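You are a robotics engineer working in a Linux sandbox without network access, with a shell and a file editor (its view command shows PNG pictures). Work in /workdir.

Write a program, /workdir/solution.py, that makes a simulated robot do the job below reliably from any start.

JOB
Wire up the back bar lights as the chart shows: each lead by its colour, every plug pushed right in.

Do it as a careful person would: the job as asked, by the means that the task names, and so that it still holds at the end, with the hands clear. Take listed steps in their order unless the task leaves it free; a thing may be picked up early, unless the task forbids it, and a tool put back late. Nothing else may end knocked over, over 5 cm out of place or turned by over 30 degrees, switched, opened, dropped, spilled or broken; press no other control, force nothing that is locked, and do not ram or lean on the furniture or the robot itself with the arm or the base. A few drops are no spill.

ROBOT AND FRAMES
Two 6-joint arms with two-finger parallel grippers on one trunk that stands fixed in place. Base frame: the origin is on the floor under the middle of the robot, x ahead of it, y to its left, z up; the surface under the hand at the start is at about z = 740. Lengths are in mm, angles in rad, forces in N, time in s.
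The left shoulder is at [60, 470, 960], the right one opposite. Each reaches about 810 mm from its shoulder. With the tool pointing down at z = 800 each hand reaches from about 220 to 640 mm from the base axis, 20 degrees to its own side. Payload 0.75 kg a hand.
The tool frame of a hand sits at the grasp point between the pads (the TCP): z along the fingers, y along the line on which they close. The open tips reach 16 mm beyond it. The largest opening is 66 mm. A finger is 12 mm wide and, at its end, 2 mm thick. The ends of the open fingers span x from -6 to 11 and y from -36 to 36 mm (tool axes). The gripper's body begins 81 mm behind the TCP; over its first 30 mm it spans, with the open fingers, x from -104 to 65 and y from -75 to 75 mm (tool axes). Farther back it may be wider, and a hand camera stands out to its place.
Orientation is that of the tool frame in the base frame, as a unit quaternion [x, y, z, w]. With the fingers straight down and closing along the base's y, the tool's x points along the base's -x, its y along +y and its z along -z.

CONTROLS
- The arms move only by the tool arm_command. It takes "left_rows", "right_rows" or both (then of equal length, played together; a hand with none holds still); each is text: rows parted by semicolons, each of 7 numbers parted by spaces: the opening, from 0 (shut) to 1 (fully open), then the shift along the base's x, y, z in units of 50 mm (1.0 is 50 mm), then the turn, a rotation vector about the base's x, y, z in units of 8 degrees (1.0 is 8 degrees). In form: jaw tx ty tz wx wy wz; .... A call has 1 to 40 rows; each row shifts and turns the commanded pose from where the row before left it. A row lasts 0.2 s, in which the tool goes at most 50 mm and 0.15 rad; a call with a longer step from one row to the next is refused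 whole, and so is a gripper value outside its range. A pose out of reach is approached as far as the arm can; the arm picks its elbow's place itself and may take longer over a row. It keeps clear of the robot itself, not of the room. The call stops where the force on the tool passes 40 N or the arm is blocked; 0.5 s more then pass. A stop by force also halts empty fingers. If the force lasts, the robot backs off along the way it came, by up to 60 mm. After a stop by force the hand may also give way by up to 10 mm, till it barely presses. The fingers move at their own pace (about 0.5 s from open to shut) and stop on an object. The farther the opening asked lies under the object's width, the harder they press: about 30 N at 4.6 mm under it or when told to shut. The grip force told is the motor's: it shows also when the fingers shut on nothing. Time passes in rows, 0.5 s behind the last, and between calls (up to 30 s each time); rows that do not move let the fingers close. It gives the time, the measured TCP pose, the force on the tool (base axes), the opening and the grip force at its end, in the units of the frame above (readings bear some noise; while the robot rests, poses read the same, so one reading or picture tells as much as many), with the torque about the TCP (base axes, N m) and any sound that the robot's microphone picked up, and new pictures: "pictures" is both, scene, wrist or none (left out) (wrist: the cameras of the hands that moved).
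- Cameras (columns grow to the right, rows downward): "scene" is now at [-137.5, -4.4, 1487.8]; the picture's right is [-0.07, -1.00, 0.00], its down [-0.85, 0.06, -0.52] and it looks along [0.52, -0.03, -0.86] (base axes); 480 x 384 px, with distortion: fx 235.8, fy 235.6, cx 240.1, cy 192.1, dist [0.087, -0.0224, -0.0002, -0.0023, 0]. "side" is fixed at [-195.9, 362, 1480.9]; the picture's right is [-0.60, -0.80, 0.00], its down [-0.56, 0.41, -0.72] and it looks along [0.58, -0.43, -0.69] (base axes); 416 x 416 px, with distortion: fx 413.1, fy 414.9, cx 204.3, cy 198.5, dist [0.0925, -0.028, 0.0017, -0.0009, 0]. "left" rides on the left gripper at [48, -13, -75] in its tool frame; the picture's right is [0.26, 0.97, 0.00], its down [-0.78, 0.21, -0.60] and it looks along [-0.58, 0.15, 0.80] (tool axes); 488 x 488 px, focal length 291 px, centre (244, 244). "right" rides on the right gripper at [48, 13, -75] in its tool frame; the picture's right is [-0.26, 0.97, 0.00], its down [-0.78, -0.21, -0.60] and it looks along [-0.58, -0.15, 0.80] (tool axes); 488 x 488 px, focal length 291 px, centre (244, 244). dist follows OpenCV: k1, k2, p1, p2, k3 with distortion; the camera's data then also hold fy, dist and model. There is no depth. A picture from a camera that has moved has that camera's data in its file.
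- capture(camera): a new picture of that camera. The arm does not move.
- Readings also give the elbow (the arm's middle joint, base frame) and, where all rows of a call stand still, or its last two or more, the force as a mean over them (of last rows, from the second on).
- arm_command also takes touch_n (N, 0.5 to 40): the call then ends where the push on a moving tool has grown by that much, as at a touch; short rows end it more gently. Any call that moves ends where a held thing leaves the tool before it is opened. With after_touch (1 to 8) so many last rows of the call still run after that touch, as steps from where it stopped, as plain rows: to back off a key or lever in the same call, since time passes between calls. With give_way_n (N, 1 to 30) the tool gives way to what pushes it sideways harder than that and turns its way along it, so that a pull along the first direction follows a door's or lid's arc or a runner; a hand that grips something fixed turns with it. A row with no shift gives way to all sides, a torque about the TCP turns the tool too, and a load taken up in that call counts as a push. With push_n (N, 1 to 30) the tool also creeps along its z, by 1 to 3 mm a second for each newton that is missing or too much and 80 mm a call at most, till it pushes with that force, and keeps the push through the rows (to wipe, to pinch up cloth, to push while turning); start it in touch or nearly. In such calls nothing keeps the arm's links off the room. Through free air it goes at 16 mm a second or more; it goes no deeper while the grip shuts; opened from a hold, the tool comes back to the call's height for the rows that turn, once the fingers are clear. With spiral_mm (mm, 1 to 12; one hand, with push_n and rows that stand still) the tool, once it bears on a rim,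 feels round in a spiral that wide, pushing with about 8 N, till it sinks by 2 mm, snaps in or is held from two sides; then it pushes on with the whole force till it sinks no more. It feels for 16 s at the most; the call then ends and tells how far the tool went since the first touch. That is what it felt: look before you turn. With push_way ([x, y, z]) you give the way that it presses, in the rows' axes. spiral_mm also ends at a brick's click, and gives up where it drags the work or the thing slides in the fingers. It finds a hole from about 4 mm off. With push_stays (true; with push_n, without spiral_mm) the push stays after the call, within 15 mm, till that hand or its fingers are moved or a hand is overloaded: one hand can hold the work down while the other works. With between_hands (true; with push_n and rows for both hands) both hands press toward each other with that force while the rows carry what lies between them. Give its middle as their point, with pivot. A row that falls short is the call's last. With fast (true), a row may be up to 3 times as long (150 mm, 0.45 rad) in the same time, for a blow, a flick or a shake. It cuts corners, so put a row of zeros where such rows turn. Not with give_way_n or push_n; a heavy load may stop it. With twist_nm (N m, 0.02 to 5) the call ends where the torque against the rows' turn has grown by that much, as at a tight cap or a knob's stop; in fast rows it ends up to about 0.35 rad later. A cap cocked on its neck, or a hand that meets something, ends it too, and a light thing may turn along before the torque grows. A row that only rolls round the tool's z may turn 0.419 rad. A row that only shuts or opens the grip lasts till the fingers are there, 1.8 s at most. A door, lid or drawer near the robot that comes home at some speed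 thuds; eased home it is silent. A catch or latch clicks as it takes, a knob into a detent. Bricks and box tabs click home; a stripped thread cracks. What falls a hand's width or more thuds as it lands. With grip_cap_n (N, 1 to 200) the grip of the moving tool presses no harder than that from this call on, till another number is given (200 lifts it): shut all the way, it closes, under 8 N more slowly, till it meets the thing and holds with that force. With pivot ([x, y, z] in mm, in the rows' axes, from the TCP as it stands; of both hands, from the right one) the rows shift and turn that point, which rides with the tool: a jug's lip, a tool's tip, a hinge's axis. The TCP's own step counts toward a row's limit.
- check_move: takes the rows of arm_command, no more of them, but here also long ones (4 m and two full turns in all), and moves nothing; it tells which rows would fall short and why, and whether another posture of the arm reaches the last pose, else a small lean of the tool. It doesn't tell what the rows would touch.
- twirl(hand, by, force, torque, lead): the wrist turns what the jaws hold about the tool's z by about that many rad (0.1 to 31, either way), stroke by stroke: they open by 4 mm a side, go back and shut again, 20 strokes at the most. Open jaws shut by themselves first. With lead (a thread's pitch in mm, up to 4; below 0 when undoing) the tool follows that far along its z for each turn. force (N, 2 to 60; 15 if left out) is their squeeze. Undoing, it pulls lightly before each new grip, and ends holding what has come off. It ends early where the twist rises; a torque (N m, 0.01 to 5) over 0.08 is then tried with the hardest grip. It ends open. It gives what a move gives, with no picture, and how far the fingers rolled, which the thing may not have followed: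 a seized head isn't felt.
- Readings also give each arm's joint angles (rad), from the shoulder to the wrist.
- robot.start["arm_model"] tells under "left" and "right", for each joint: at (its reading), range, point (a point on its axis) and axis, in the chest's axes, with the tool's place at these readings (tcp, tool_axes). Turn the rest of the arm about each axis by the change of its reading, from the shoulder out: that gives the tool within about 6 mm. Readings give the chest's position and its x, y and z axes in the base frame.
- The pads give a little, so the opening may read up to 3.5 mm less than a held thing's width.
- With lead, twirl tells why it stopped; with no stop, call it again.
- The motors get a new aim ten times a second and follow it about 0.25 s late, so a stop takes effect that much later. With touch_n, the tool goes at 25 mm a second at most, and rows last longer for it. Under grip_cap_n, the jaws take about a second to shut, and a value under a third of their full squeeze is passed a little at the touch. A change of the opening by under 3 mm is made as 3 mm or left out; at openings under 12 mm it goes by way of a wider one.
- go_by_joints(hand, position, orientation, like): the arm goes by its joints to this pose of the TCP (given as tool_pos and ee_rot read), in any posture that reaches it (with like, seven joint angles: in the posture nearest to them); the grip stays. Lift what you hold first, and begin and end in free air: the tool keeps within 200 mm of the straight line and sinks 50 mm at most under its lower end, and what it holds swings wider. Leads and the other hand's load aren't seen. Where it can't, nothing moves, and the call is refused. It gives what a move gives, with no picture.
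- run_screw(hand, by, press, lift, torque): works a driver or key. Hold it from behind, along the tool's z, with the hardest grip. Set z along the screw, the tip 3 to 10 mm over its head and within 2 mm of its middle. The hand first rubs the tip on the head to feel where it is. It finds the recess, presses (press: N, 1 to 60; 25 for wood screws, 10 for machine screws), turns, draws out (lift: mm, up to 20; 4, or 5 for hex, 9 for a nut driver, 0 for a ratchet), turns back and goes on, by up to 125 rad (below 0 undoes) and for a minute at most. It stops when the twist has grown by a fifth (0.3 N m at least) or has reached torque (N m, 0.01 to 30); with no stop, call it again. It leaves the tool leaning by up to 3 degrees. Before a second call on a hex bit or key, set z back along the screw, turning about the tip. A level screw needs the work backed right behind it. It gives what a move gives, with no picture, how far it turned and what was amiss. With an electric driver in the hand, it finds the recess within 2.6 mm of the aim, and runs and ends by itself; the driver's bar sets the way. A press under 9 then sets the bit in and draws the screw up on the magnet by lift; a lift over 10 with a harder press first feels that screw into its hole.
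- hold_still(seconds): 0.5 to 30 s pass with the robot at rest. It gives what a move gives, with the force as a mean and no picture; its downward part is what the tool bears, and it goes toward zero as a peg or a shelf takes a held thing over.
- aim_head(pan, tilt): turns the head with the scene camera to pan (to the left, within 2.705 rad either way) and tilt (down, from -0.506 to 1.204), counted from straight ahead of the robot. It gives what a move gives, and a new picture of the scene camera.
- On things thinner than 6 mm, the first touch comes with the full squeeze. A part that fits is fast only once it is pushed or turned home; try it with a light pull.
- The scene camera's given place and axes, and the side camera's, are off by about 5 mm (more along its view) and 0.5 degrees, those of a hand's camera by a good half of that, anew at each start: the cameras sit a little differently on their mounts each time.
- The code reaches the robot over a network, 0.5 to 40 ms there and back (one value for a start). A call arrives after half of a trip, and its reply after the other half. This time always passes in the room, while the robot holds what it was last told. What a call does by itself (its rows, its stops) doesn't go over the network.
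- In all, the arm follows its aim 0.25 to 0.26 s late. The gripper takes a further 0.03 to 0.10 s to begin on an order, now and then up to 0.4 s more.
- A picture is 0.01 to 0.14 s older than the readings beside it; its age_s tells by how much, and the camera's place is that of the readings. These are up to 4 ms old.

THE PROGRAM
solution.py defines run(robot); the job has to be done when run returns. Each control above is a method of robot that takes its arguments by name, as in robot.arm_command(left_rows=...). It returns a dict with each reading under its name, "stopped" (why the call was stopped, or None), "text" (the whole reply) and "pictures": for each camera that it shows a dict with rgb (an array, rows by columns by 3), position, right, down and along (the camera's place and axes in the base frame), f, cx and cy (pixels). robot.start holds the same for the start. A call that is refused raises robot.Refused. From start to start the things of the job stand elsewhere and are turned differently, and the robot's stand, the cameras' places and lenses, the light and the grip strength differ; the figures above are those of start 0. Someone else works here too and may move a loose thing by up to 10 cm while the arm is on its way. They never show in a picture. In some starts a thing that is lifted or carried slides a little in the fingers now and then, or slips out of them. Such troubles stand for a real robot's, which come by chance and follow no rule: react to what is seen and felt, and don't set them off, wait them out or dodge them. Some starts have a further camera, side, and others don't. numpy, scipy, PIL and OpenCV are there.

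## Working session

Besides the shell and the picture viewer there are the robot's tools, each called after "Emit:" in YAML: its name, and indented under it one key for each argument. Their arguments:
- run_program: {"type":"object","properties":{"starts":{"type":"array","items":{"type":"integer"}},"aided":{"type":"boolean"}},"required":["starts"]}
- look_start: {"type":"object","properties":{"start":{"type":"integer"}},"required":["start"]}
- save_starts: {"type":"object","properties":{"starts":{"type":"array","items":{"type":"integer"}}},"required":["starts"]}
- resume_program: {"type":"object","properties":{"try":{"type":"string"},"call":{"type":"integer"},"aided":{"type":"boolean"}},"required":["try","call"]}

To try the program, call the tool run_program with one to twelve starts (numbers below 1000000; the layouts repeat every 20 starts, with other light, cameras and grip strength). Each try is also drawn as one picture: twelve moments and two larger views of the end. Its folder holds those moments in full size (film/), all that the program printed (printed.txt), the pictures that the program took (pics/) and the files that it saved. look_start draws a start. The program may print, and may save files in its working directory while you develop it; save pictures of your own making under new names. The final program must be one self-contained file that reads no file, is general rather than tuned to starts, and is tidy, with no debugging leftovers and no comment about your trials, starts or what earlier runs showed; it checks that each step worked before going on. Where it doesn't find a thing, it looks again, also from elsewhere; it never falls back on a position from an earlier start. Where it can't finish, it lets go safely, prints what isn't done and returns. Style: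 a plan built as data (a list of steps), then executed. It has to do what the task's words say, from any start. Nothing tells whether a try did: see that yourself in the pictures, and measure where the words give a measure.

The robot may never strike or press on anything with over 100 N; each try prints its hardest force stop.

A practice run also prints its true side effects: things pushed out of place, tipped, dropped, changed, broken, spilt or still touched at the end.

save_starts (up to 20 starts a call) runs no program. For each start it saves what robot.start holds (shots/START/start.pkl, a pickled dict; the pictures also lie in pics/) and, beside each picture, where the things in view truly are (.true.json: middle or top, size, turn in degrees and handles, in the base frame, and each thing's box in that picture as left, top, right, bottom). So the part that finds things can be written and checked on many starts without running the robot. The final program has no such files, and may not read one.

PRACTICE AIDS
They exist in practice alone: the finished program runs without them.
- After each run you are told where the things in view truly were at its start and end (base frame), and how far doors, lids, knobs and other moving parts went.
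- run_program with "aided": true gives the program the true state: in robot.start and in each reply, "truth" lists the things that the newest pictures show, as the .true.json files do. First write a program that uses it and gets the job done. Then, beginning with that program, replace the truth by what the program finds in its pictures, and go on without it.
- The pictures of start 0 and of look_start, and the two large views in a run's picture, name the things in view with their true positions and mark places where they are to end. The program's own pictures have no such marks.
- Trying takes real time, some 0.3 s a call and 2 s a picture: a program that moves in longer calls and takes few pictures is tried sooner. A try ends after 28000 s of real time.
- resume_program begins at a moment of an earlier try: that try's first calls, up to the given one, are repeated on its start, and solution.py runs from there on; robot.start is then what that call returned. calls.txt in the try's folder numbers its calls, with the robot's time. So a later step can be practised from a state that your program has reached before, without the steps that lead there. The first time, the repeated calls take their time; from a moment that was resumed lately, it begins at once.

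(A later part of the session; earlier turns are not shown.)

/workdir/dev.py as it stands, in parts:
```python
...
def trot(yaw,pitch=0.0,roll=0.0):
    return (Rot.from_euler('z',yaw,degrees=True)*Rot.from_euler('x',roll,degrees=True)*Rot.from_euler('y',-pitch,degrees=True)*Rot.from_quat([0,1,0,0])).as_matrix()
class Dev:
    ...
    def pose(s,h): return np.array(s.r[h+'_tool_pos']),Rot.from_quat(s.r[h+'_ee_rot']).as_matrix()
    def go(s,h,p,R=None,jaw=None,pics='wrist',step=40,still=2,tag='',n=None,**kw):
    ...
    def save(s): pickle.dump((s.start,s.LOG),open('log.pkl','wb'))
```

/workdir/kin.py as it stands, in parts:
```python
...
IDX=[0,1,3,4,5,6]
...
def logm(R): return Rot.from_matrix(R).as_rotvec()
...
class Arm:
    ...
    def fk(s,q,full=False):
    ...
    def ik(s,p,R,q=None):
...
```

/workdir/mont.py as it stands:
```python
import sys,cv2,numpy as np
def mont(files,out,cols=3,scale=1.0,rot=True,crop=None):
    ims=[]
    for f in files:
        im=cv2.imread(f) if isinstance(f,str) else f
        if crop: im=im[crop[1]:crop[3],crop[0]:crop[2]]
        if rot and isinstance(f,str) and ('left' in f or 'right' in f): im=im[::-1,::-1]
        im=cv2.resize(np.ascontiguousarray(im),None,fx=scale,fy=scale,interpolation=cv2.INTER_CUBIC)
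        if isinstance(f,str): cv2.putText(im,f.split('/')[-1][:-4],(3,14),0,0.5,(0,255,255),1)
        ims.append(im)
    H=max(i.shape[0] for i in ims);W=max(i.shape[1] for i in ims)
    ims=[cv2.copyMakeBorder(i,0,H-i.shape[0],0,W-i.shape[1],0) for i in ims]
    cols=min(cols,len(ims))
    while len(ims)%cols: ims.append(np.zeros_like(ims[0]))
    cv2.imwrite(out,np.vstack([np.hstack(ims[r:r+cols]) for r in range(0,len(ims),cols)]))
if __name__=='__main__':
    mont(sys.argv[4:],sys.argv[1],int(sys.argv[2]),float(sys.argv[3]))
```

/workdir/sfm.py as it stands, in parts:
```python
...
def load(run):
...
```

View /workdir/v/a.png

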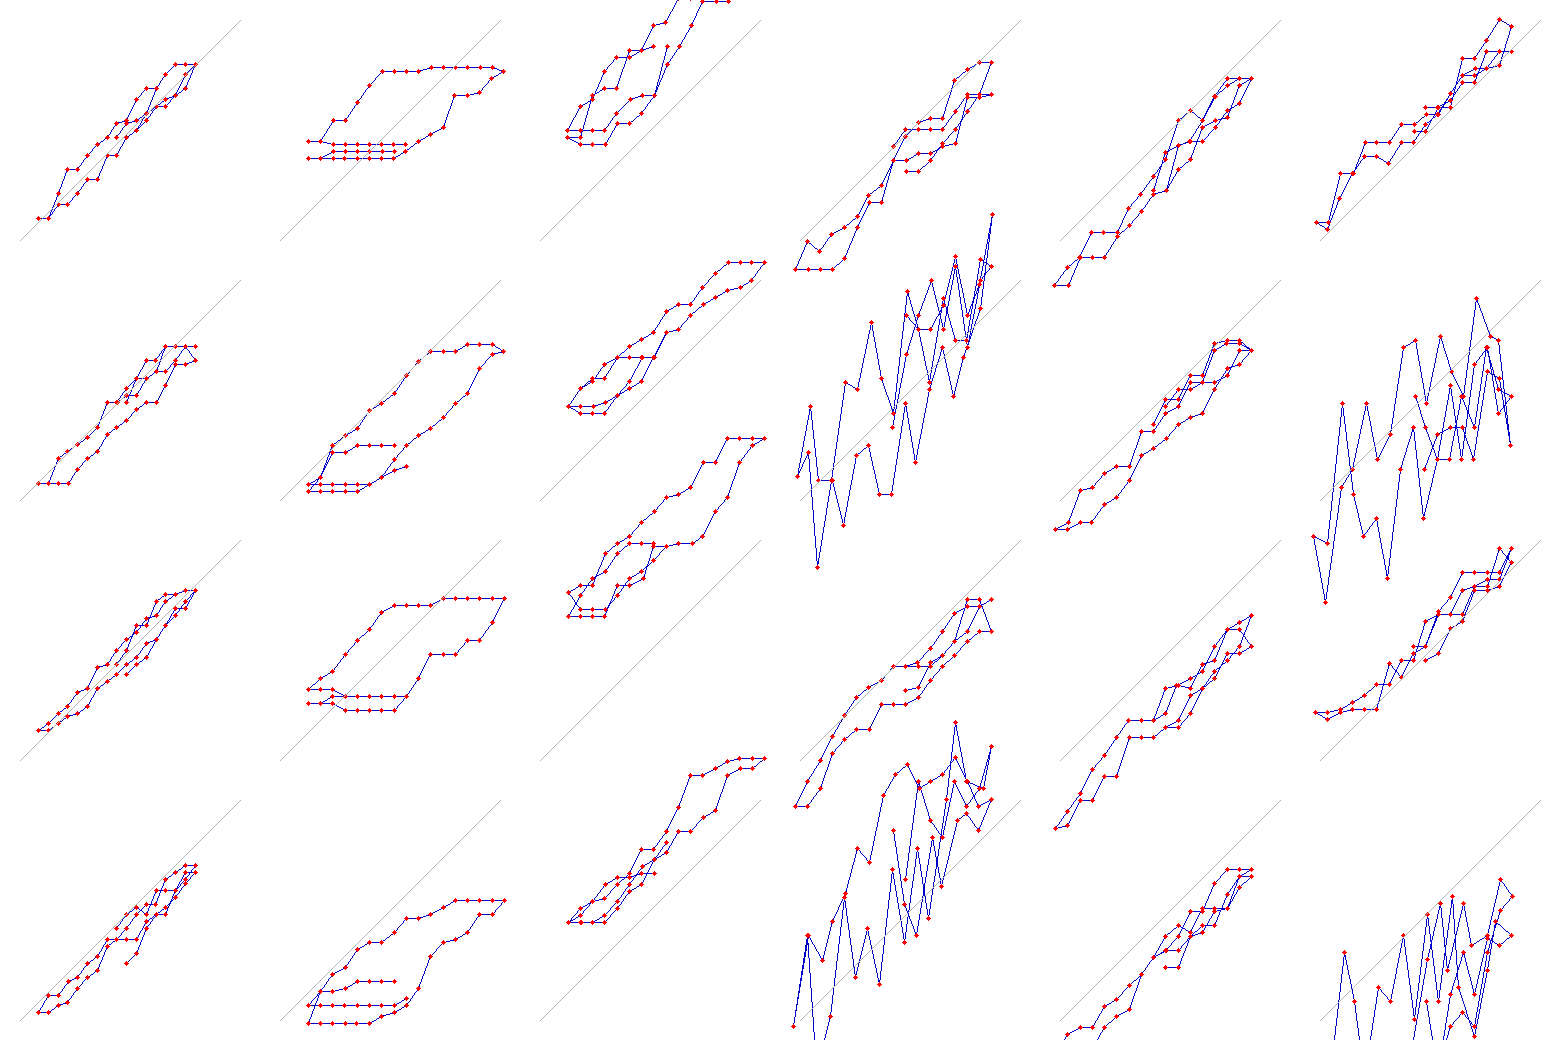

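```bash
cd /workdir; cat > fr2.py <<'EOF'
from kin import *
np.set_printoptions(precision=1,suppress=True,linewidth=170)
st,L=pickle.load(open('runs/004_start5/log.pkl','rb'));a=Arm(st,'right')
L=[l for l in L if l['tag']=='tri']
q00=None
for l in L[6:30]:
    r=l['r'];q0=np.array(r['right_joint angles'])[IDX]
    q=a.ik(np.array(r['right_tool_pos']),Rot.from_quat(r['right_ee_rot']).as_matrix(),q0)[0];qc=a.ik(l['p'],l['R'],q)[0]
    if q00 is None: q00=q0
    p,R,P,Ax=a.fk(q0,True);tau=np.cross(Ax,p-P)@np.array(r['right_ft_force'])/1000+Ax@r['right_moment']
    print((qc-q00)*1000,np.round((q0-q00)*1000),np.round(-tau*100),np.array(r['right_tool_pos'])-p)
EOF
python3 fr2.py
```

```text
[  4.1 -11.5 -17.7   9.7   7.3  -2.7] [0. 0. 0. 0. 0. 0.] [  14. -198. -226.  -37.  -69.    4.] [-0.7 -0.2 -0.7]
[  6.9 -15.  -21.2  13.2  10.8   0.8] [7. 0. 0. 9. 2. 0.] [   3. -267. -216.  -37.  -38.    7.] [ 0.3 -0.1 -0.1]
[  4.1 -11.5 -17.7   9.7   7.3  -2.7] [ 7.  0. -2.  9.  2.  0.] [  77. -155. -181.  -36.  -76.  -11.] [ 0.1 -0.6 -0.3]
[  1.3  -8.  -14.2   6.2   3.8  -6.2] [ 7.  0. -2.  7.  2. -5.] [ 16. -41.  -3. -16.   7. -11.] [ 0.2 -0.4 -0.1]
[ -1.5  -4.7 -10.4   2.6   0.2  -9.5] [ 4.  0. -2.  4. -3. -5.] [-51.  69. 219.  20. 118.  -6.] [ 0.6 -0.3 -0. ]
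[ -4.3  -1.1  -7.   -0.9  -3.4 -13. ] [  0.   0.   4.  -7. -10.  -7.] [-39. -52. -32. -11.   8.   3.] [-0.4  0.1  0.1]
[ -7.1   2.4  -3.5  -4.4  -6.8 -16.5] [  0.   0.   4.  -7.  -7. -12.] [-92.  64.  57. -14.  20.  -2.] [ 0.1 -0.2 -0.1]
[ -9.9   5.9  -0.1  -7.9 -10.3 -20.1] [ -3.   0.   7.  -8. -10. -18.] [-33. 207. 192.  20.  47. -11.] [0.4 0.2 0.2]
[-12.7   9.4   3.5 -11.4 -13.9 -23.5] [ -9.   0.  12. -12. -21. -18.] [-76. 174. 166.   8.  47.  -7.] [ 0.1 -0.4 -0.5]
[-15.5  12.8   7.1 -14.9 -17.4 -27. ] [-10.   2.  21. -19. -26. -21.] [  9. 173. 114.  17.   1. -10.] [-0.1  0.1 -0.2]
[-18.3  16.3  10.7 -18.4 -21.  -30.5] [-14.   5.  26. -26. -31. -21.] [-30. 189. 180.  26.  42.  -5.] [ 0.3 -0.2 -0.1]
[-21.1  19.8  14.2 -21.9 -24.5 -34. ] [-16.   7.  32. -29. -35. -26.] [-21. 193. 120.  10.  15. -11.] [ 0.2 -0.   0. ]
[-23.9  23.5  17.3 -25.3 -27.7 -37.7] [-19.   9.  39. -35. -42. -26.] [ -2. 231. 171.  30.  19.  -5.] [ 0.  -0.1  0.1]
[-26.7  26.8  21.3 -28.9 -31.6 -41. ] [-23.  18.  39. -38. -42. -26.] [ 66.  88. -59. -13. -72. -13.] [-0.4  0.4  0.6]
[-29.5  30.3  24.8 -32.5 -35.1 -44.4] [-23.  18.  39. -40. -42. -35.] [-15. 132. 104.   8.  20.  -7.] [ 0.1 -0.3  0.1]
[-32.3  33.8  28.3 -36.  -38.6 -47.9] [-30.  19.  44. -45. -49. -35.] [-34. 164. 149.  13.  29. -10.] [-0.7 -0.2 -0.4]
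[-35.1  37.4  31.6 -39.4 -41.9 -51.5] [-37.  23.  46. -42. -52. -49.] [-58. 174. 148.  27.  28.   0.] [-0.5  0.4 -0.2]
[-37.9  40.8  35.3 -43.  -45.6 -54.9] [-37.  25.  56. -50. -57. -49.] [-89. 248. 186.  16.  34.  -6.] [-0.6  0.7  0.3]
[-35.1  37.5  31.3 -39.3 -41.7 -51.7] [-37.  26.  56. -50. -57. -51.] [ 124.   16. -129.    9.  -92.    4.] [-0.5  0.6  0.6]
[-32.3  34.   27.8 -35.8 -38.2 -48.2] [-33.  26.  54. -50. -49. -42.] [  99.   -6. -251.  -18. -165.    6.] [ 0.4 -0.2  0.2]
[-29.5  30.5  24.3 -32.3 -34.7 -44.7] [-33.  26.  54. -50. -49. -35.] [ 82. -60. -86.   7. -49.   4.] [0.  0.2 0.2]
[-26.7  27.   20.8 -28.8 -31.2 -41.2] [-30.  26.  53. -47. -49. -30.] [  33.  -75. -182.  -20.  -89.    6.] [-0.9  0.  -0.1]
[-23.9  23.5  17.3 -25.3 -27.7 -37.7] [-26.  26.  46. -38. -43. -30.] [  11. -169. -271.  -45. -108.    6.] [0.2 0.3 0.5]
[-21.1  20.   13.8 -21.8 -24.2 -34.2] [-26.  26.  40. -31. -40. -32.] [  60. -130. -112.   -5.  -37.    2.] [-0.3  0.  -0.2]
```

```bash
cd /workdir; ls runs/004_start5/film; python3 mont.py v/a.png 3 1.4 shots/{3,5,13}/pics/000_side.png runs/003_start0/pics/004_scene.png shots/13/pics/000_left.png shots/13/pics/000_right.png
```

```text
00_0s.png
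01_11s.png
02_23s.png
03_40s.png
04_51s.png
05_62s.png
06_74s.png
07_86s.png
08_97s.png
09_115s.png
10_128s.png
11_141s.png[ WARN:0@0.060] global loadsave.cpp:275 findDecoder imread_('runs/003_start0/pics/004_scene.png'): can't open/read file: check file path/integrity
Traceback (most recent call last):
  File "/workdir/mont.py", line 17, in <module>
    mont(sys.argv[4:],sys.argv[1],int(sys.argv[2]),float(sys.argv[3]))
    ~~~~^^^^^^^^^^^^^^^^^^^^^^^^^^^^^^^^^^^^^^^^^^^^^^^^^^^^^^^^^^^^^^
  File "/workdir/mont.py", line 8, in mont
    im=cv2.resize(np.ascontiguousarray(im),None,fx=scale,fy=scale,interpolation=cv2.INTER_CUBIC)
cv2.error: OpenCV(4.12.0) :-1: error: (-5:Bad argument) in function 'resize'
> Overload resolution failed:
>  - src data type = object is not supported
>  - Expected Ptr<cv::UMat> for argument 'src'
```

View /workdir/v/a.png

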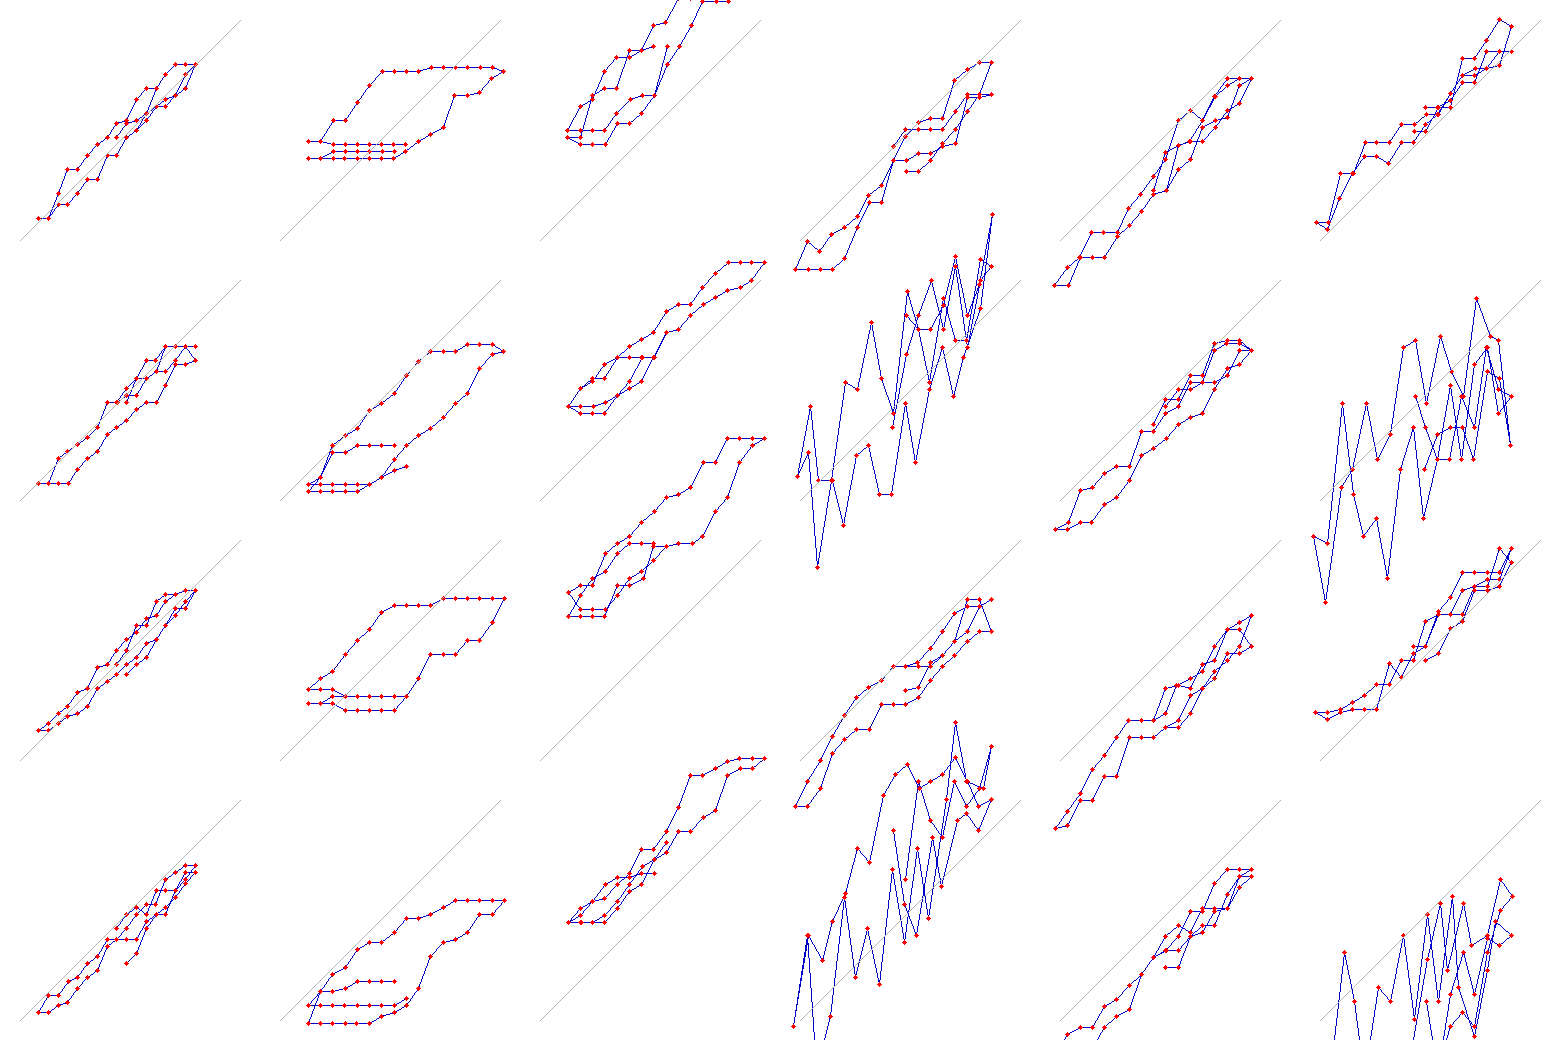

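View /workdir/runs/004_start5/film.png

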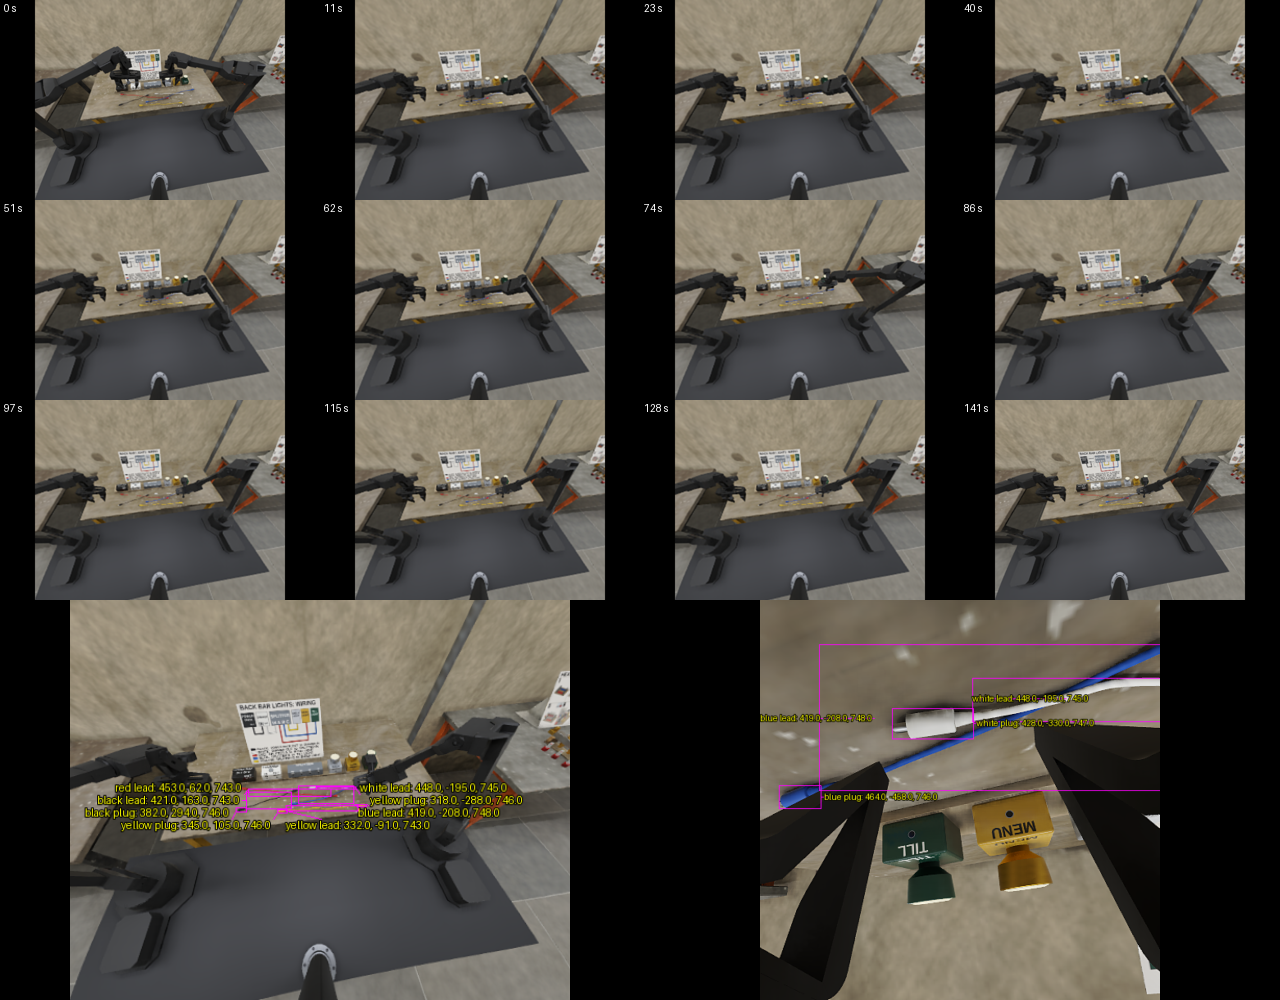

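```bash
cd /workdir; python3 mont.py v/a.png 2 1.4 shots/{3,13}/pics/000_side.png shots/13/pics/000_left.png shots/13/pics/000_right.png
```

```text
(no output)
```

View /workdir/v/a.png

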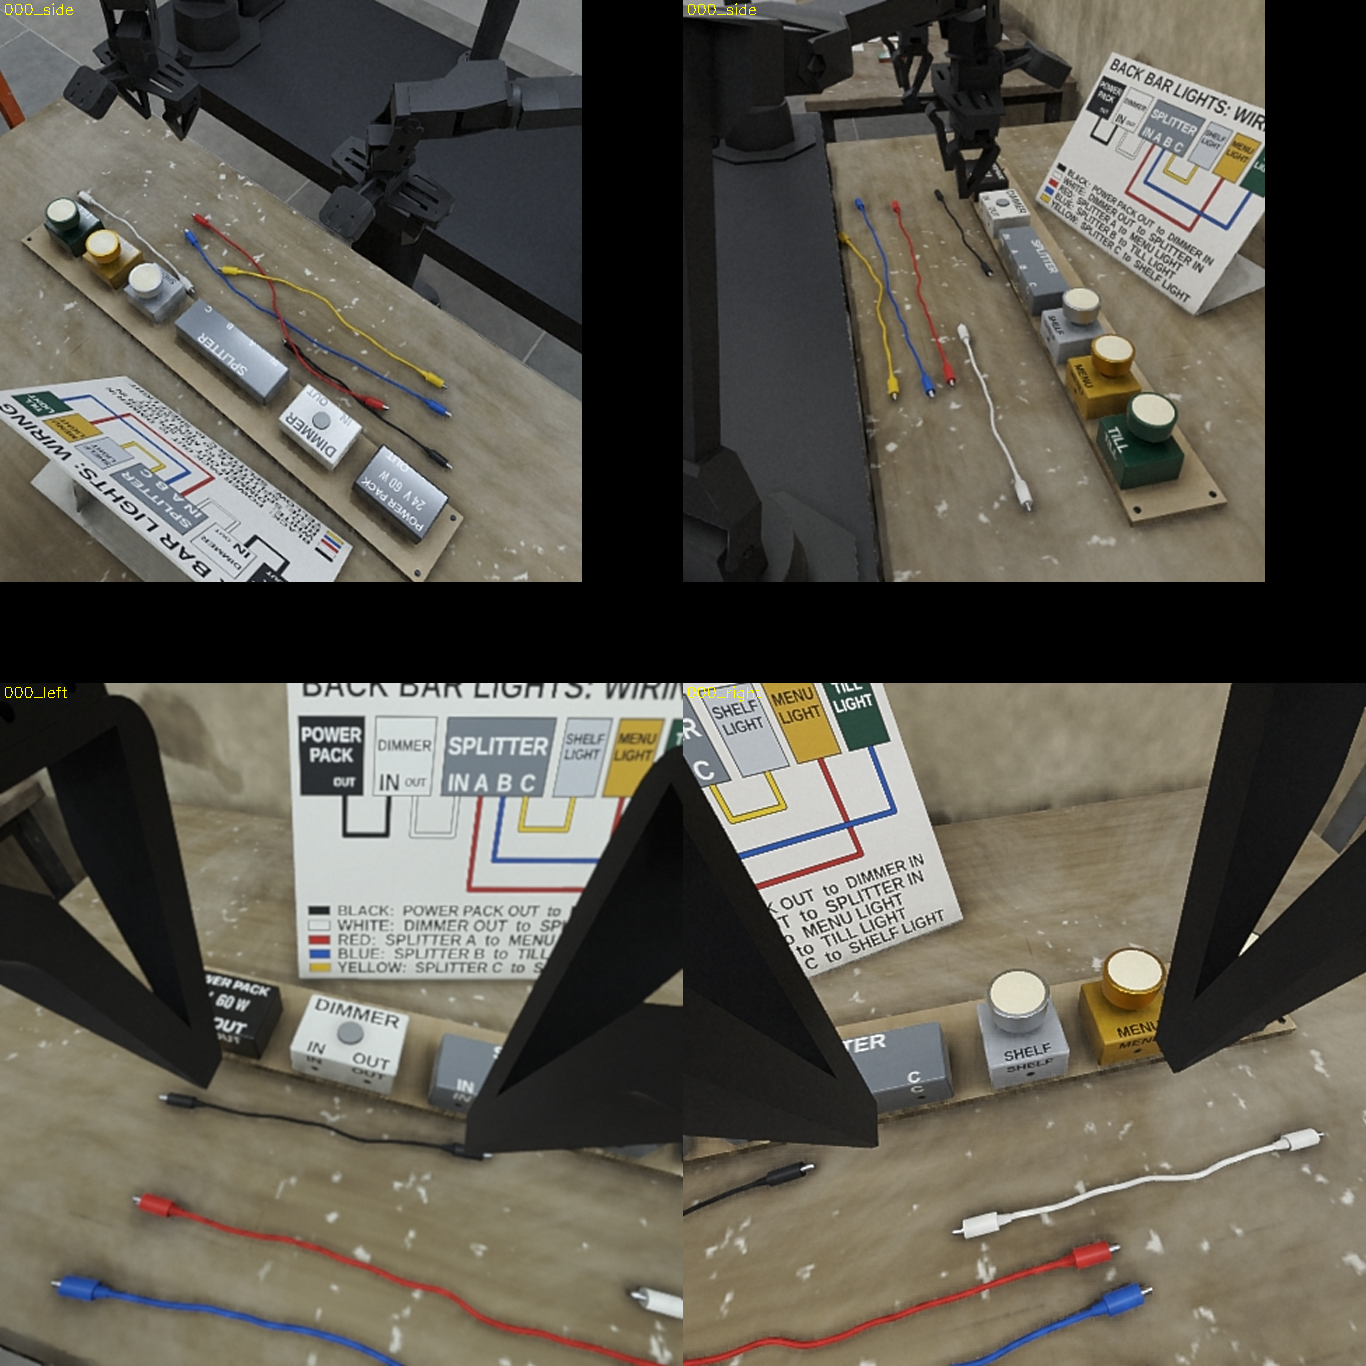

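```bash
mkdir -p /workdir/src; cd /workdir/src; cat > p1_geometry.py <<'EOF'
import re

import cv2
import numpy as np
from scipy.spatial.transform import Rotation

TABLE_Z = 740.0
HANDS = ("left", "right")
SIDE = {"left": 1.0, "right": -1.0}
EX, EY, EZ = np.eye(3)


# ---------------------------------------------------------------- geometry

def turn(vector):
    """The rotation matrix of a rotation vector."""
    return cv2.Rodrigues(np.asarray(vector, float))[0]


def turn_vector(matrix):
    return Rotation.from_matrix(matrix).as_rotvec()


def unit(vector):
    return vector / np.linalg.norm(vector, axis=-1, keepdims=True)


def wrap(angle):
    return (angle + np.pi) % (2 * np.pi) - np.pi


def heading(yaw):
    return np.array([np.cos(yaw), np.sin(yaw), 0.0])


class Pose:
    """A frame: its origin p and its axes, the columns of R."""

    def __init__(self, p, R=None):
        self.p = np.array(p, float)
        self.R = np.eye(3) if R is None else R

    def __mul__(self, other):
        return Pose(self.p + self.R @ other.p, self.R @ other.R)

    def inverse(self):
        return Pose(-self.R.T @ self.p, self.R.T)

    def outer(self, points):
        return np.asarray(points, float) @ self.R.T + self.p

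    def inner(self, points):
        return (np.asarray(points, float) - self.p) @ self.R

    def shifted(self, shift):
        return Pose(self.p + shift, self.R)


def tool_axes(yaw, pitch=0.0, roll=0.0):
    """Fingers down and closing across the heading yaw, their tips leaning forward by
    pitch, the whole hand rolled about the heading by roll."""
    return turn(EZ * yaw) @ turn(EX * roll) @ turn(EY * (np.pi - pitch))


class Chain:
    """The kinematics of one arm."""

    MOVING = [0, 1, 3, 4, 5, 6]

    def __init__(self, start, hand):
        model = start["arm_model"][hand]
        chest = np.array(start["chest position"])
        self.at = np.array(model["at"])[self.MOVING]
        self.range = np.array(model["range"])[self.MOVING]
        self.points = np.array(model["point"])[self.MOVING] + chest
        self.axes = unit(np.array(model["axis"])[self.MOVING])
        self.tool = Pose(np.array(model["tcp"]) + chest,
                         Rotation.from_matrix(np.array(model["tool_axes"]).T).as_matrix())

    def forward(self, q):
        """The tool's pose, and a point on each joint's axis with that axis."""
        R, p = np.eye(3), np.zeros(3)
        points, axes = np.empty((6, 3)), np.empty((6, 3))
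        for j in range(6):
            points[j], axes[j] = R @ self.points[j] + p, R @ self.axes[j]
            R = R @ turn(self.axes[j] * (q[j] - self.at[j]))
            p = points[j] - R @ self.points[j]
        return Pose(p, R) * self.tool, points, axes

    def solve(self, pose, q, margin=0.0):
        """Joint angles near q for a pose, and by how many mm they miss it."""
        low, high = self.range[:, 0] + margin, self.range[:, 1] - margin
        miss = np.inf
        for _ in range(40):
            tool, points, axes = self.forward(q)
            error = np.r_[pose.p - tool.p, 200 * turn_vector(pose.R @ tool.R.T)]
            before, miss = miss, np.linalg.norm(error)
            if miss < 0.03 or abs(before - miss) < 1e-3 * miss:
                break
            jacobian = np.vstack([np.cross(axes, tool.p - points).T, 200 * axes.T])
            step = np.linalg.solve(jacobian.T @ jacobian + 30 * np.eye(6), jacobian.T @ error)
            q = np.clip(q + step * min(1.0, 0.5 / np.abs(step).max()), low, high)
        return q, miss

    def weight_torques(self, q):
        """Roughly what each joint bears of the arm's own weight (N m)."""
        tool, points, axes = self.forward(q)
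        middles = np.array([(points[1] + points[2]) / 2, (points[2] + points[3]) / 2,
                            (points[3] + points[4]) / 2, points[5], tool.outer([-15, 0, -110])])
        masses = np.array([1.2, 0.9, 0.4, 0.3, 0.7])
        torques = np.zeros(6)
        for j in range(1, 6):
            lever = masses[j - 1:] @ (middles[j - 1:] - points[j]) / 1000
            torques[j] = axes[j] @ np.cross(lever, -9.81 * EZ)
        return torques


class View:
    """A picture and the pose of its camera (x right, y down, z along the view)."""

    def __init__(self, picture):
        self.rgb = np.asarray(picture["rgb"], np.float32)
        axes = np.array([picture["right"], picture["down"], picture["along"]]).T
        self.pose = Pose(picture["position"], Rotation.from_matrix(axes).as_matrix())
        self.focal = np.array([picture["f"], picture.get("fy", picture["f"])])
        self.centre = np.array([picture["cx"], picture["cy"]]) - 0.5
        self.dist = picture.get("dist")
        self.clear = np.ones(self.rgb.shape[:2], np.float32)

    def project(self, points, pose=None):
        local = (pose or self.pose).inner(points)
        xy = local[..., :2] / np.maximum(local[..., 2:], 1.0)
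        if self.dist is not None:
            k1, k2, p1, p2 = self.dist[:4]
            x, y = xy[..., 0], xy[..., 1]
            r2 = np.minimum(x * x + y * y, 3.0)
            radial = 1 + k1 * r2 + k2 * r2 * r2
            xy = np.stack([x * radial + 2 * p1 * x * y + p2 * (r2 + 2 * x * x),
                           y * radial + 2 * p2 * x * y + p1 * (r2 + 2 * y * y)], -1)
        return xy * self.focal + self.centre

    def sample(self, points, image=None):
        """What the picture shows at a grid of points, and where nothing hides them."""
        uv = np.clip(self.project(points), -100, 2000).astype(np.float32)
        image = self.rgb if image is None else image
        return (cv2.remap(image, uv, None, cv2.INTER_LINEAR, borderMode=cv2.BORDER_REPLICATE),
                cv2.remap(self.clear, uv, None, cv2.INTER_LINEAR) > 0.99)


def grid(origin, across, down, columns, rows):
    """Points origin + column * across + row * down."""
    return (np.asarray(origin, float) + np.arange(columns)[None, :, None] * across
            + np.arange(rows)[:, None, None] * down)


EOF
cat > p2_board.py <<'EOF'
# ---------------------------------------------------------------- the board
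# The board's frame: origin on the table under the middle of the row of front faces,
# x into the sockets, y to the left.

DECK_Z, SOCKET_Z, LID_Z = 14.0, 30.0, 54.0

# name: middle y, width, depth, colour, shade of its print against the housing
DEVICES = {
    "power pack": (332.5, 110, 70, (45, 43, 40), 1),
    "dimmer": (192.5, 100, 70, (205, 205, 198), -1),
    "splitter": (12.5, 190, 60, (115, 120, 128), 1),
    "shelf light": (-152.5, 70, 70, (170, 170, 172), -1),
    "menu light": (-252.5, 70, 70, (185, 140, 30), -1),
    "till light": (-352.5, 70, 70, (25, 70, 50), 1),
}
LAMP_X, LAMP_RADIUS, LAMP_Z = 42.0, 24.0, 106.0

# name: device, y, the housing's shade between the hole (0) and its ring (1)
SOCKETS = {
    "power pack OUT": ("power pack", 307.5, 0.0),
    "dimmer IN": ("dimmer", 218.5, 1.0),
    "dimmer OUT": ("dimmer", 166.5, 1.0),
    "splitter IN": ("splitter", 81.5, 0.55),
    "splitter A": ("splitter", 35.5, 0.55),
    "splitter B": ("splitter", -10.5, 0.55),
    "splitter C": ("splitter", -56.5, 0.55),
    "shelf light": ("shelf light", -152.5, 1.0),
    "menu light": ("menu light", -252.5, 0.6),
    "till light": ("till light", -352.5, 0.15),
}

# device, face, text, middle y, middle z (front) or x (lid), width, height
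LABELS = [
    ("power pack", "front", "OUT", 307.5, 45.5, 31.0, 10.5),
    ("dimmer", "front", "IN", 218.5, 45.5, 13.8, 10.5),
    ("dimmer", "front", "OUT", 166.5, 45.5, 31.0, 10.5),
    ("splitter", "front", "IN", 81.5, 45.5, 13.8, 10.5),
    ("splitter", "front", "A", 35.5, 45.5, 10.5, 10.5),
    ("splitter", "front", "B", -10.5, 45.5, 9.3, 10.5),
    ("splitter", "front", "C", -56.5, 45.5, 10.0, 10.5),
    ("shelf light", "front", "SHELF", -152.5, 45.5, 40.2, 9.0),
    ("menu light", "front", "MENU", -252.5, 45.5, 39.2, 9.3),
    ("till light", "front", "TILL", -352.5, 45.5, 32.2, 10.7),
    ("power pack", "lid", "OUT", 307.5, 8.5, 34.2, 11.7),
    ("dimmer", "lid", "IN", 218.5, 8.5, 15.0, 11.5),
    ("dimmer", "lid", "OUT", 166.5, 8.5, 33.2, 11.5),
    ("splitter", "lid", "IN", 81.5, 7.0, 12.8, 10.0),
    ("splitter", "lid", "A", 35.5, 7.0, 9.8, 10.0),
    ("splitter", "lid", "B", -10.5, 7.0, 8.8, 10.0),
    ("splitter", "lid", "C", -56.5, 7.0, 9.5, 10.0),
    ("shelf light", "lid", "SHELF", -152.5, 8.5, 40.2, 9.0),
    ("menu light", "lid", "MENU", -252.5, 8.5, 39.2, 9.3),
    ("till light", "lid", "TILL", -352.5, 8.5, 35.7, 12.0),
    ("dimmer", "lid", "DIMMER", 192.5, 57.0, 83.5, 14.0),
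    ("splitter", "lid", "SPLITTER", 12.5, 48.5, 95.0, 13.5),
]

# Bold capitals 72 high: the advance, then the strokes' middle lines as x, y, x, y, ...
GLYPHS = {
    "A": (72, [7, 0, 36, 70, 64, 0], [17, 22, 55, 22]),
    "B": (72, [14, 37, 46, 37, 57, 32, 60, 21, 56, 10, 45, 6, 14, 6, 14, 66, 44, 66, 54, 62,
               56, 52, 53, 42, 46, 37]),
    "C": (72, [61, 51, 53, 63, 38, 67, 22, 62, 13, 48, 12, 30, 18, 12, 29, 5, 44, 5, 55, 11,
               61, 23]),
    "D": (72, [14, 6, 14, 66, 42, 66, 54, 59, 60, 44, 60, 28, 54, 13, 42, 6, 14, 6]),
    "E": (67, [61, 66, 14, 66, 14, 6, 62, 6], [14, 37, 58, 37]),
    "F": (61, [57, 66, 14, 66, 14, 0], [14, 35, 54, 35]),
    "H": (72, [14, 0, 14, 72], [58, 0, 58, 72], [14, 37, 58, 37]),
    "I": (28, [14, 0, 14, 72]),
    "L": (61, [14, 72, 14, 6, 58, 6]),
    "M": (83, [13, 0, 13, 72], [18, 70, 42, 2, 65, 70], [70, 72, 70, 0]),
    "N": (72, [13, 0, 13, 72], [17, 68, 55, 4], [59, 0, 59, 72]),
    "O": (78, [39, 67, 24, 63, 14, 51, 11, 36, 14, 20, 24, 8, 39, 5, 54, 8, 64, 20, 67, 36,
               64, 51, 54, 63, 39, 67]),
    "P": (67, [14, 0, 14, 66, 42, 66, 53, 60, 56, 49, 53, 38, 42, 32, 14, 32]),
    "R": (72, [14, 0, 14, 66, 45, 66, 56, 61, 59, 50, 55, 39, 44, 34, 14, 34], [41, 33, 62, 0]),
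    "S": (67, [54, 52, 48, 63, 33, 67, 18, 63, 12, 53, 17, 43, 34, 37, 51, 31, 56, 20, 50, 8,
               34, 5, 18, 9, 10, 21]),
    "T": (61, [2, 66, 59, 66], [30, 66, 30, 0]),
    "U": (72, [14, 72, 14, 24, 19, 10, 29, 5, 43, 5, 53, 10, 58, 24, 58, 72]),
}


def lettering(text):
    """A word's ink, cut to its edges."""
    ink = np.zeros((73, sum(GLYPHS[letter][0] for letter in text)), np.uint8)
    left = 0
    for letter in text:
        advance, *strokes = GLYPHS[letter]
        for stroke in strokes:
            line = np.reshape(stroke, (-1, 2)) * [1, -1] + [left, 72]
            cv2.polylines(ink, [line.astype(np.int32)], False, 255, 13)
        left += advance
    used = np.nonzero(ink.any(0))[0]
    return ink[:, used[0]:used[-1] + 1].astype(np.float32) / 255


def shifted_correlation(image, valid, pattern):
    """The normalised correlation of a pattern with the valid part of an image at each
    shift, and the share of the pattern's contrast that lies on that part."""
    def correlate(a, b):
        return cv2.matchTemplate(a, b, cv2.TM_CCORR)
    valid = valid.astype(np.float32)
    image = (image - image[valid > 0].mean()) * valid
    pattern = pattern - pattern.mean()
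    ones = np.ones_like(pattern)
    count = np.maximum(correlate(valid, ones), 1)
    sum_i, sum_p = correlate(image, ones), correlate(valid, pattern)
    var_i = correlate(image * image, ones) - sum_i ** 2 / count
    var_p = correlate(valid, pattern * pattern) - sum_p ** 2 / count
    both = correlate(image, pattern) - sum_i * sum_p / count
    return (both / np.sqrt(np.maximum(var_i, count) * np.maximum(var_p, 1e-3)),
            var_p / (pattern * pattern).sum())


def peak_of(score):
    """The highest point of a map as (column, row), between its cells; None at its rim."""
    row, column = np.unravel_index(np.argmax(score), score.shape)
    if not (0 < row < score.shape[0] - 1 and 0 < column < score.shape[1] - 1):
        return None
    def between(a, b, c):
        return 0.5 * (a - c) / min(a - 2 * b + c, -1e-9)
    return np.array([column + between(*score[row, column - 1:column + 2]),
                     row + between(*score[row - 1:row + 2, column])])


class Mark:
    """A printed word or a socket on one face of a device, and how it looks from ahead."""

    CELL = 1 / 3

    def __init__(self, name, face, y, height, pattern):
        self.name, self.pattern = name, cv2.GaussianBlur(pattern, (0, 0), 1.0)
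        self.is_socket = name in SOCKETS
        self.across = -EY
        self.down, self.normal = (-EZ, -EX) if face == "front" else (-EX, EZ)
        self.middle = np.array([0, y, height] if face == "front" else [height, y, LID_Z], float)

    @classmethod
    def label(cls, device, face, text, y, height, width, size):
        fine = cv2.resize(lettering(text), (round(width * 12), round(size * 12)))
        shape = np.array([round(size / cls.CELL) + 8, round(width / cls.CELL) + 12])
        pad = shape * 4 - fine.shape
        fine = np.pad(fine, [(n // 2, n - n // 2) for n in pad])
        pattern = cv2.resize(fine, tuple(shape[::-1]), interpolation=cv2.INTER_AREA)
        return cls(f"{device}, {face}: {text}", face, y, height, pattern * DEVICES[device][4])

    @classmethod
    def socket(cls, name):
        _, y, shade = SOCKETS[name]
        radius = np.hypot(*np.mgrid[-16:17, -16:17]) * cls.CELL
        pattern = np.interp(radius, [2.7, 3.0, 3.5, 3.8], [0, 1, 1, shade])
        return cls(name, "front", y, SOCKET_Z, pattern.astype(np.float32))

    def find(self, view, grey, board, reach, share):
        """Looks for the mark within reach (mm) of where it should be, with at least that
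        share of it in sight. Gives a point of it, that point's pixel and the match."""
        sight = board.inner(view.pose.p) - self.middle
        distance = np.linalg.norm(sight)
        facing = sight @ self.normal / distance
        pixel = view.project(board.outer(self.middle))
        if facing < 0.3 or distance > 520 * np.sqrt(facing) or np.abs(pixel - 244).max() > 300:
            return None
        rim = np.ceil(np.array([reach, reach / facing]) / self.CELL).astype(int) + 1
        size = np.array(self.pattern.shape[::-1])
        steps = np.array([self.across, self.down]) * self.CELL
        corner = self.middle - ((size - 1) / 2 + rim) @ steps
        image, valid = view.sample(board.outer(grid(corner, *steps, *(size + 2 * rim))), grey)
        if valid.sum() < 200:
            return None
        score, seen = shifted_correlation(image, valid, self.pattern)
        least = 0.7 if self.is_socket else max(share, min(0.8, 700 / self.pattern.size))
        peak = peak_of(score * np.clip((seen - least) * 20 + 1, 0, 1))
        if peak is None:
            return None
        column, row = np.round(peak).astype(int)
        if score[row, column] < 0.62 or seen[row - 1:row + 2, column - 1:column + 2].min() < least:
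            return None
        used = np.argwhere(valid[row:row + size[1], column:column + size[0]]).mean(0)[::-1]
        point = self.middle + (used - (size - 1) / 2) @ steps
        return point, view.project(board.outer(point + (peak - rim) @ steps)), score[row, column]


MARKS = [Mark.label(*label) for label in LABELS] + [Mark.socket(name) for name in SOCKETS]


def opponent(rgb):
    """Brightness and two colour differences, on a scale that the exposure only shifts."""
    r, g, b = np.moveaxis(np.log(np.asarray(rgb, np.float32) + 15), -1, 0)
    return np.stack([(r + g + b) / 3, 2 * (r - g), 1.5 * ((r + g) / 2 - b)], -1)


def find_board(view):
    """The board's pose, from a distant view of its row of housings, and the match."""
    cell = 3.0
    pattern = np.full((30, 276, 3), (140, 122, 95), np.float32)
    for y, width, depth, colour, _ in DEVICES.values():
        columns = slice(round(138 - (y + width / 2) / cell), round(138 - (y - width / 2) / cell))
        pattern[round(22 - min(depth, 66) / cell):22, columns] = colour
        pattern[22:29, columns] = np.multiply(colour, 0.7)
    pattern = cv2.GaussianBlur(opponent(pattern), (0, 0), 1.0)
    colours = opponent(view.rgb)
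    best = (-1.0, None)
    for yaw in np.radians(np.arange(-30, 30.1, 0.5)):
        frame = Pose([0, 0, TABLE_Z], turn(EZ * yaw))
        image, _ = view.sample(frame.outer(grid([850, 750, LID_Z], -EY * cell, -EX * cell, 500, 190)),
                               colours)
        score = cv2.matchTemplate(image, pattern, cv2.TM_CCOEFF_NORMED)
        peak = peak_of(score)
        if peak is not None and score.max() > best[0]:
            origin = [850 - (peak[1] + 21.5) * cell, 750 - (peak[0] + 137.5) * cell, 0]
            best = (float(score.max()), Pose(frame.outer(origin), frame.R))
    return best[1], best[0]


EOF
cd /workdir; cat > build.sh <<'EOF'
#!/bin/bash
cd /workdir; cat src/p[0-9]*.py > sol.py
EOF
chmod +x build.sh; ./build.sh; cat > t_board.py <<'EOF'
from sol import *
import pickle,time
for i in range(20):
    st=pickle.load(open(f'shots/{i}/start.pkl','rb'));t=time.time()
    b,s=find_board(View(st['pictures']['scene']))
    print(i,np.round(b.p),round(np.degrees(turn_vector(b.R)[2]),1),round(s,2),round(time.time()-t,1))
EOF
python3 t_board.py
```

```text
0 [440.  -3. 740.] 0.0 0.85 2.4
1 [442.  -1. 740.] -1.0 0.84 2.3
2 [433.  55. 740.] 0.0 0.83 2.3
3 [483.  14. 740.] 1.5 0.8 2.4
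4 [446.  55. 740.] 0.0 0.85 2.4
5 [522. -42. 740.] 0.0 0.64 2.4
6 [476.   7. 740.] 0.5 0.69 2.5
7 [445.   2. 740.] 0.0 0.85 2.3
8 [440.   7. 740.] -1.0 0.8 2.2
9 [535.   2. 740.] -0.5 0.72 2.3
10 [527.  46. 740.] 0.5 0.7 2.4
11 [431.  -5. 740.] 0.5 0.8 2.3
12 [497. -54. 740.] 0.5 0.76 2.3
13 [433.  11. 740.] -1.5 0.79 2.3
14 [432.  10. 740.] 0.0 0.81 2.4
15 [482. 103. 740.] 0.0 0.75 2.2
16 [527. 100. 740.] 0.5 0.68 2.2
17 [500. -44. 740.] 0.0 0.85 2.0
18 [435.  -9. 740.] 0.5 0.81 2.2
19 [433.   5. 740.] 0.5 0.81 2.2
```

```bash
cd /workdir; cat > solution.py <<'EOF'
import sys; sys.path.insert(0,'/workdir')
from dev import *
import io,contextlib
def run(robot):
  D=Dev(robot); rng=np.random.default_rng(0)
  with contextlib.redirect_stdout(open('out.txt','w')):
    D.go('left',[340,250,950],trot(0,-10),pics='none')
    D.go('right',[340,-250,950],trot(0,-10),pics='none')
    for h,sg in (('right',-1),('left',1)):
        D.go(h,[330,sg*250,830],trot(-sg*90,0),pics='none')
        for w in (66,50,40,30,20,13,0,66):
            D.go(h,[330,sg*250,830],jaw=w/66,tag='jaw',still=3)
        D.go(h,[340,sg*250,950],trot(0,0),pics='none')
    D.go('left',[330,150,880],trot(-90,45),pics='none')
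    for yaw in (90,45,0,-45,-70):
        D.go('right',[330,-90,880],trot(yaw,0),pics='none',jaw=26/66)
        D.go('left',[330,150,880],trot(-90,45),tag='other')
    D.go('left',[340,300,950],trot(0,0),pics='none')
    for x,y in ((260,-200),(230,-200),(200,-200),(200,-350),(180,-100)):
      for yaw in (0,-90,90,170):
        for pitch in (0,30):
          p0,R0=D.cmd['right'];p=np.array([x,y,758.]);R=trot(yaw,pitch)
          mid=np.array([300,y,900.]);w=np.degrees(logm(R@R0.T))/8
          if yaw==170: w=np.degrees(logm(trot(50,0)@R0.T))/8;w2=np.degrees(logm(R@trot(50,0).T))/8
          else: w2=np.zeros(3)
          rows=[[0.4,*((mid-p0)/50),*w],[0.4,0,0,0,*w2],[0.4,*((p+[0,0,142]-mid)/50),0,0,0],[0.4,0,0,-142/50,0,0,0]]
          r=robot.check_move(right_rows=';'.join(' '.join(f'{x:.4f}' for x in row) for row in rows))
          print('CHK',x,y,yaw,pitch,repr(r['text'][:330]))
    print(list(r))
    D.save()
EOF
```

```text
(no output)
```

Emit:
run_program:
  starts: [13]

```text
start 13: the program ran to its end; ended at 68 s after 74 calls; force stops 0; side effects: none; picture: runs/005_start13/film.png
truly, at the start (base frame, mm): black lead middle [400.0, 202.0, 743.0]; black plug middle [387.0, 339.0, 746.0], turned 5.0 degrees; black plug middle [413.0, 67.0, 746.0], turned 6.0 degrees; white lead middle [340.0, -223.0, 743.0]; white plug middle [339.0, -86.0, 746.0], turned 0.0 degrees; white plug middle [343.0, -359.0, 746.0], turned 1.0 degrees; red lead middle [298.0, 75.0, 743.0]; red plug middle [296.0, 312.0, 746.0], turned -3.0 degrees; red plug middle [301.0, -162.0, 746.0], turned 3.0 degrees; blue lead middle [250.0, 81.0, 743.0]; blue plug middle [228.0, 337.0, 746.0], turned 2.0 degrees; blue plug middle [270.0, -175.0, 746.0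], turned 13.0 degrees; yellow lead middle [224.0, 28.0, 743.0]; yellow plug middle [189.0, 219.0, 746.0], turned -158.0 degrees; yellow plug middle [225.0, -168.0, 746.0], turned 178.0 degrees
truly, at the end (base frame, mm): black lead middle [400.0, 202.0, 743.0]; black plug middle [387.0, 339.0, 746.0], turned 5.0 degrees; black plug middle [413.0, 67.0, 746.0], turned 6.0 degrees; white lead middle [340.0, -223.0, 743.0]; white plug middle [339.0, -86.0, 746.0], turned 0.0 degrees; white plug middle [343.0, -359.0, 746.0], turned 1.0 degrees; red lead middle [298.0, 75.0, 743.0]; red plug middle [296.0, 312.0, 746.0], turned -3.0 degrees; red plug middle [301.0, -162.0, 746.0], turned 3.0 degrees; blue lead middle [250.0, 81.0, 743.0]; blue plug middle [228.0, 337.0, 746.0], turned 2.0 degrees; blue plug middle [270.0, -175.0, 746.0], turned 13.0 degrees; yellow lead middle [224.0, 28.0, 743.0]; yellow plug middle [189.0, 219.0, 746.0], turned -158.0 degrees; yellow plug middle [225.0, -168.0, 746.0], turned 178.0 degrees; wiring chart middle [722.0, 108.0, 873.0], turned -74.0 degrees
```

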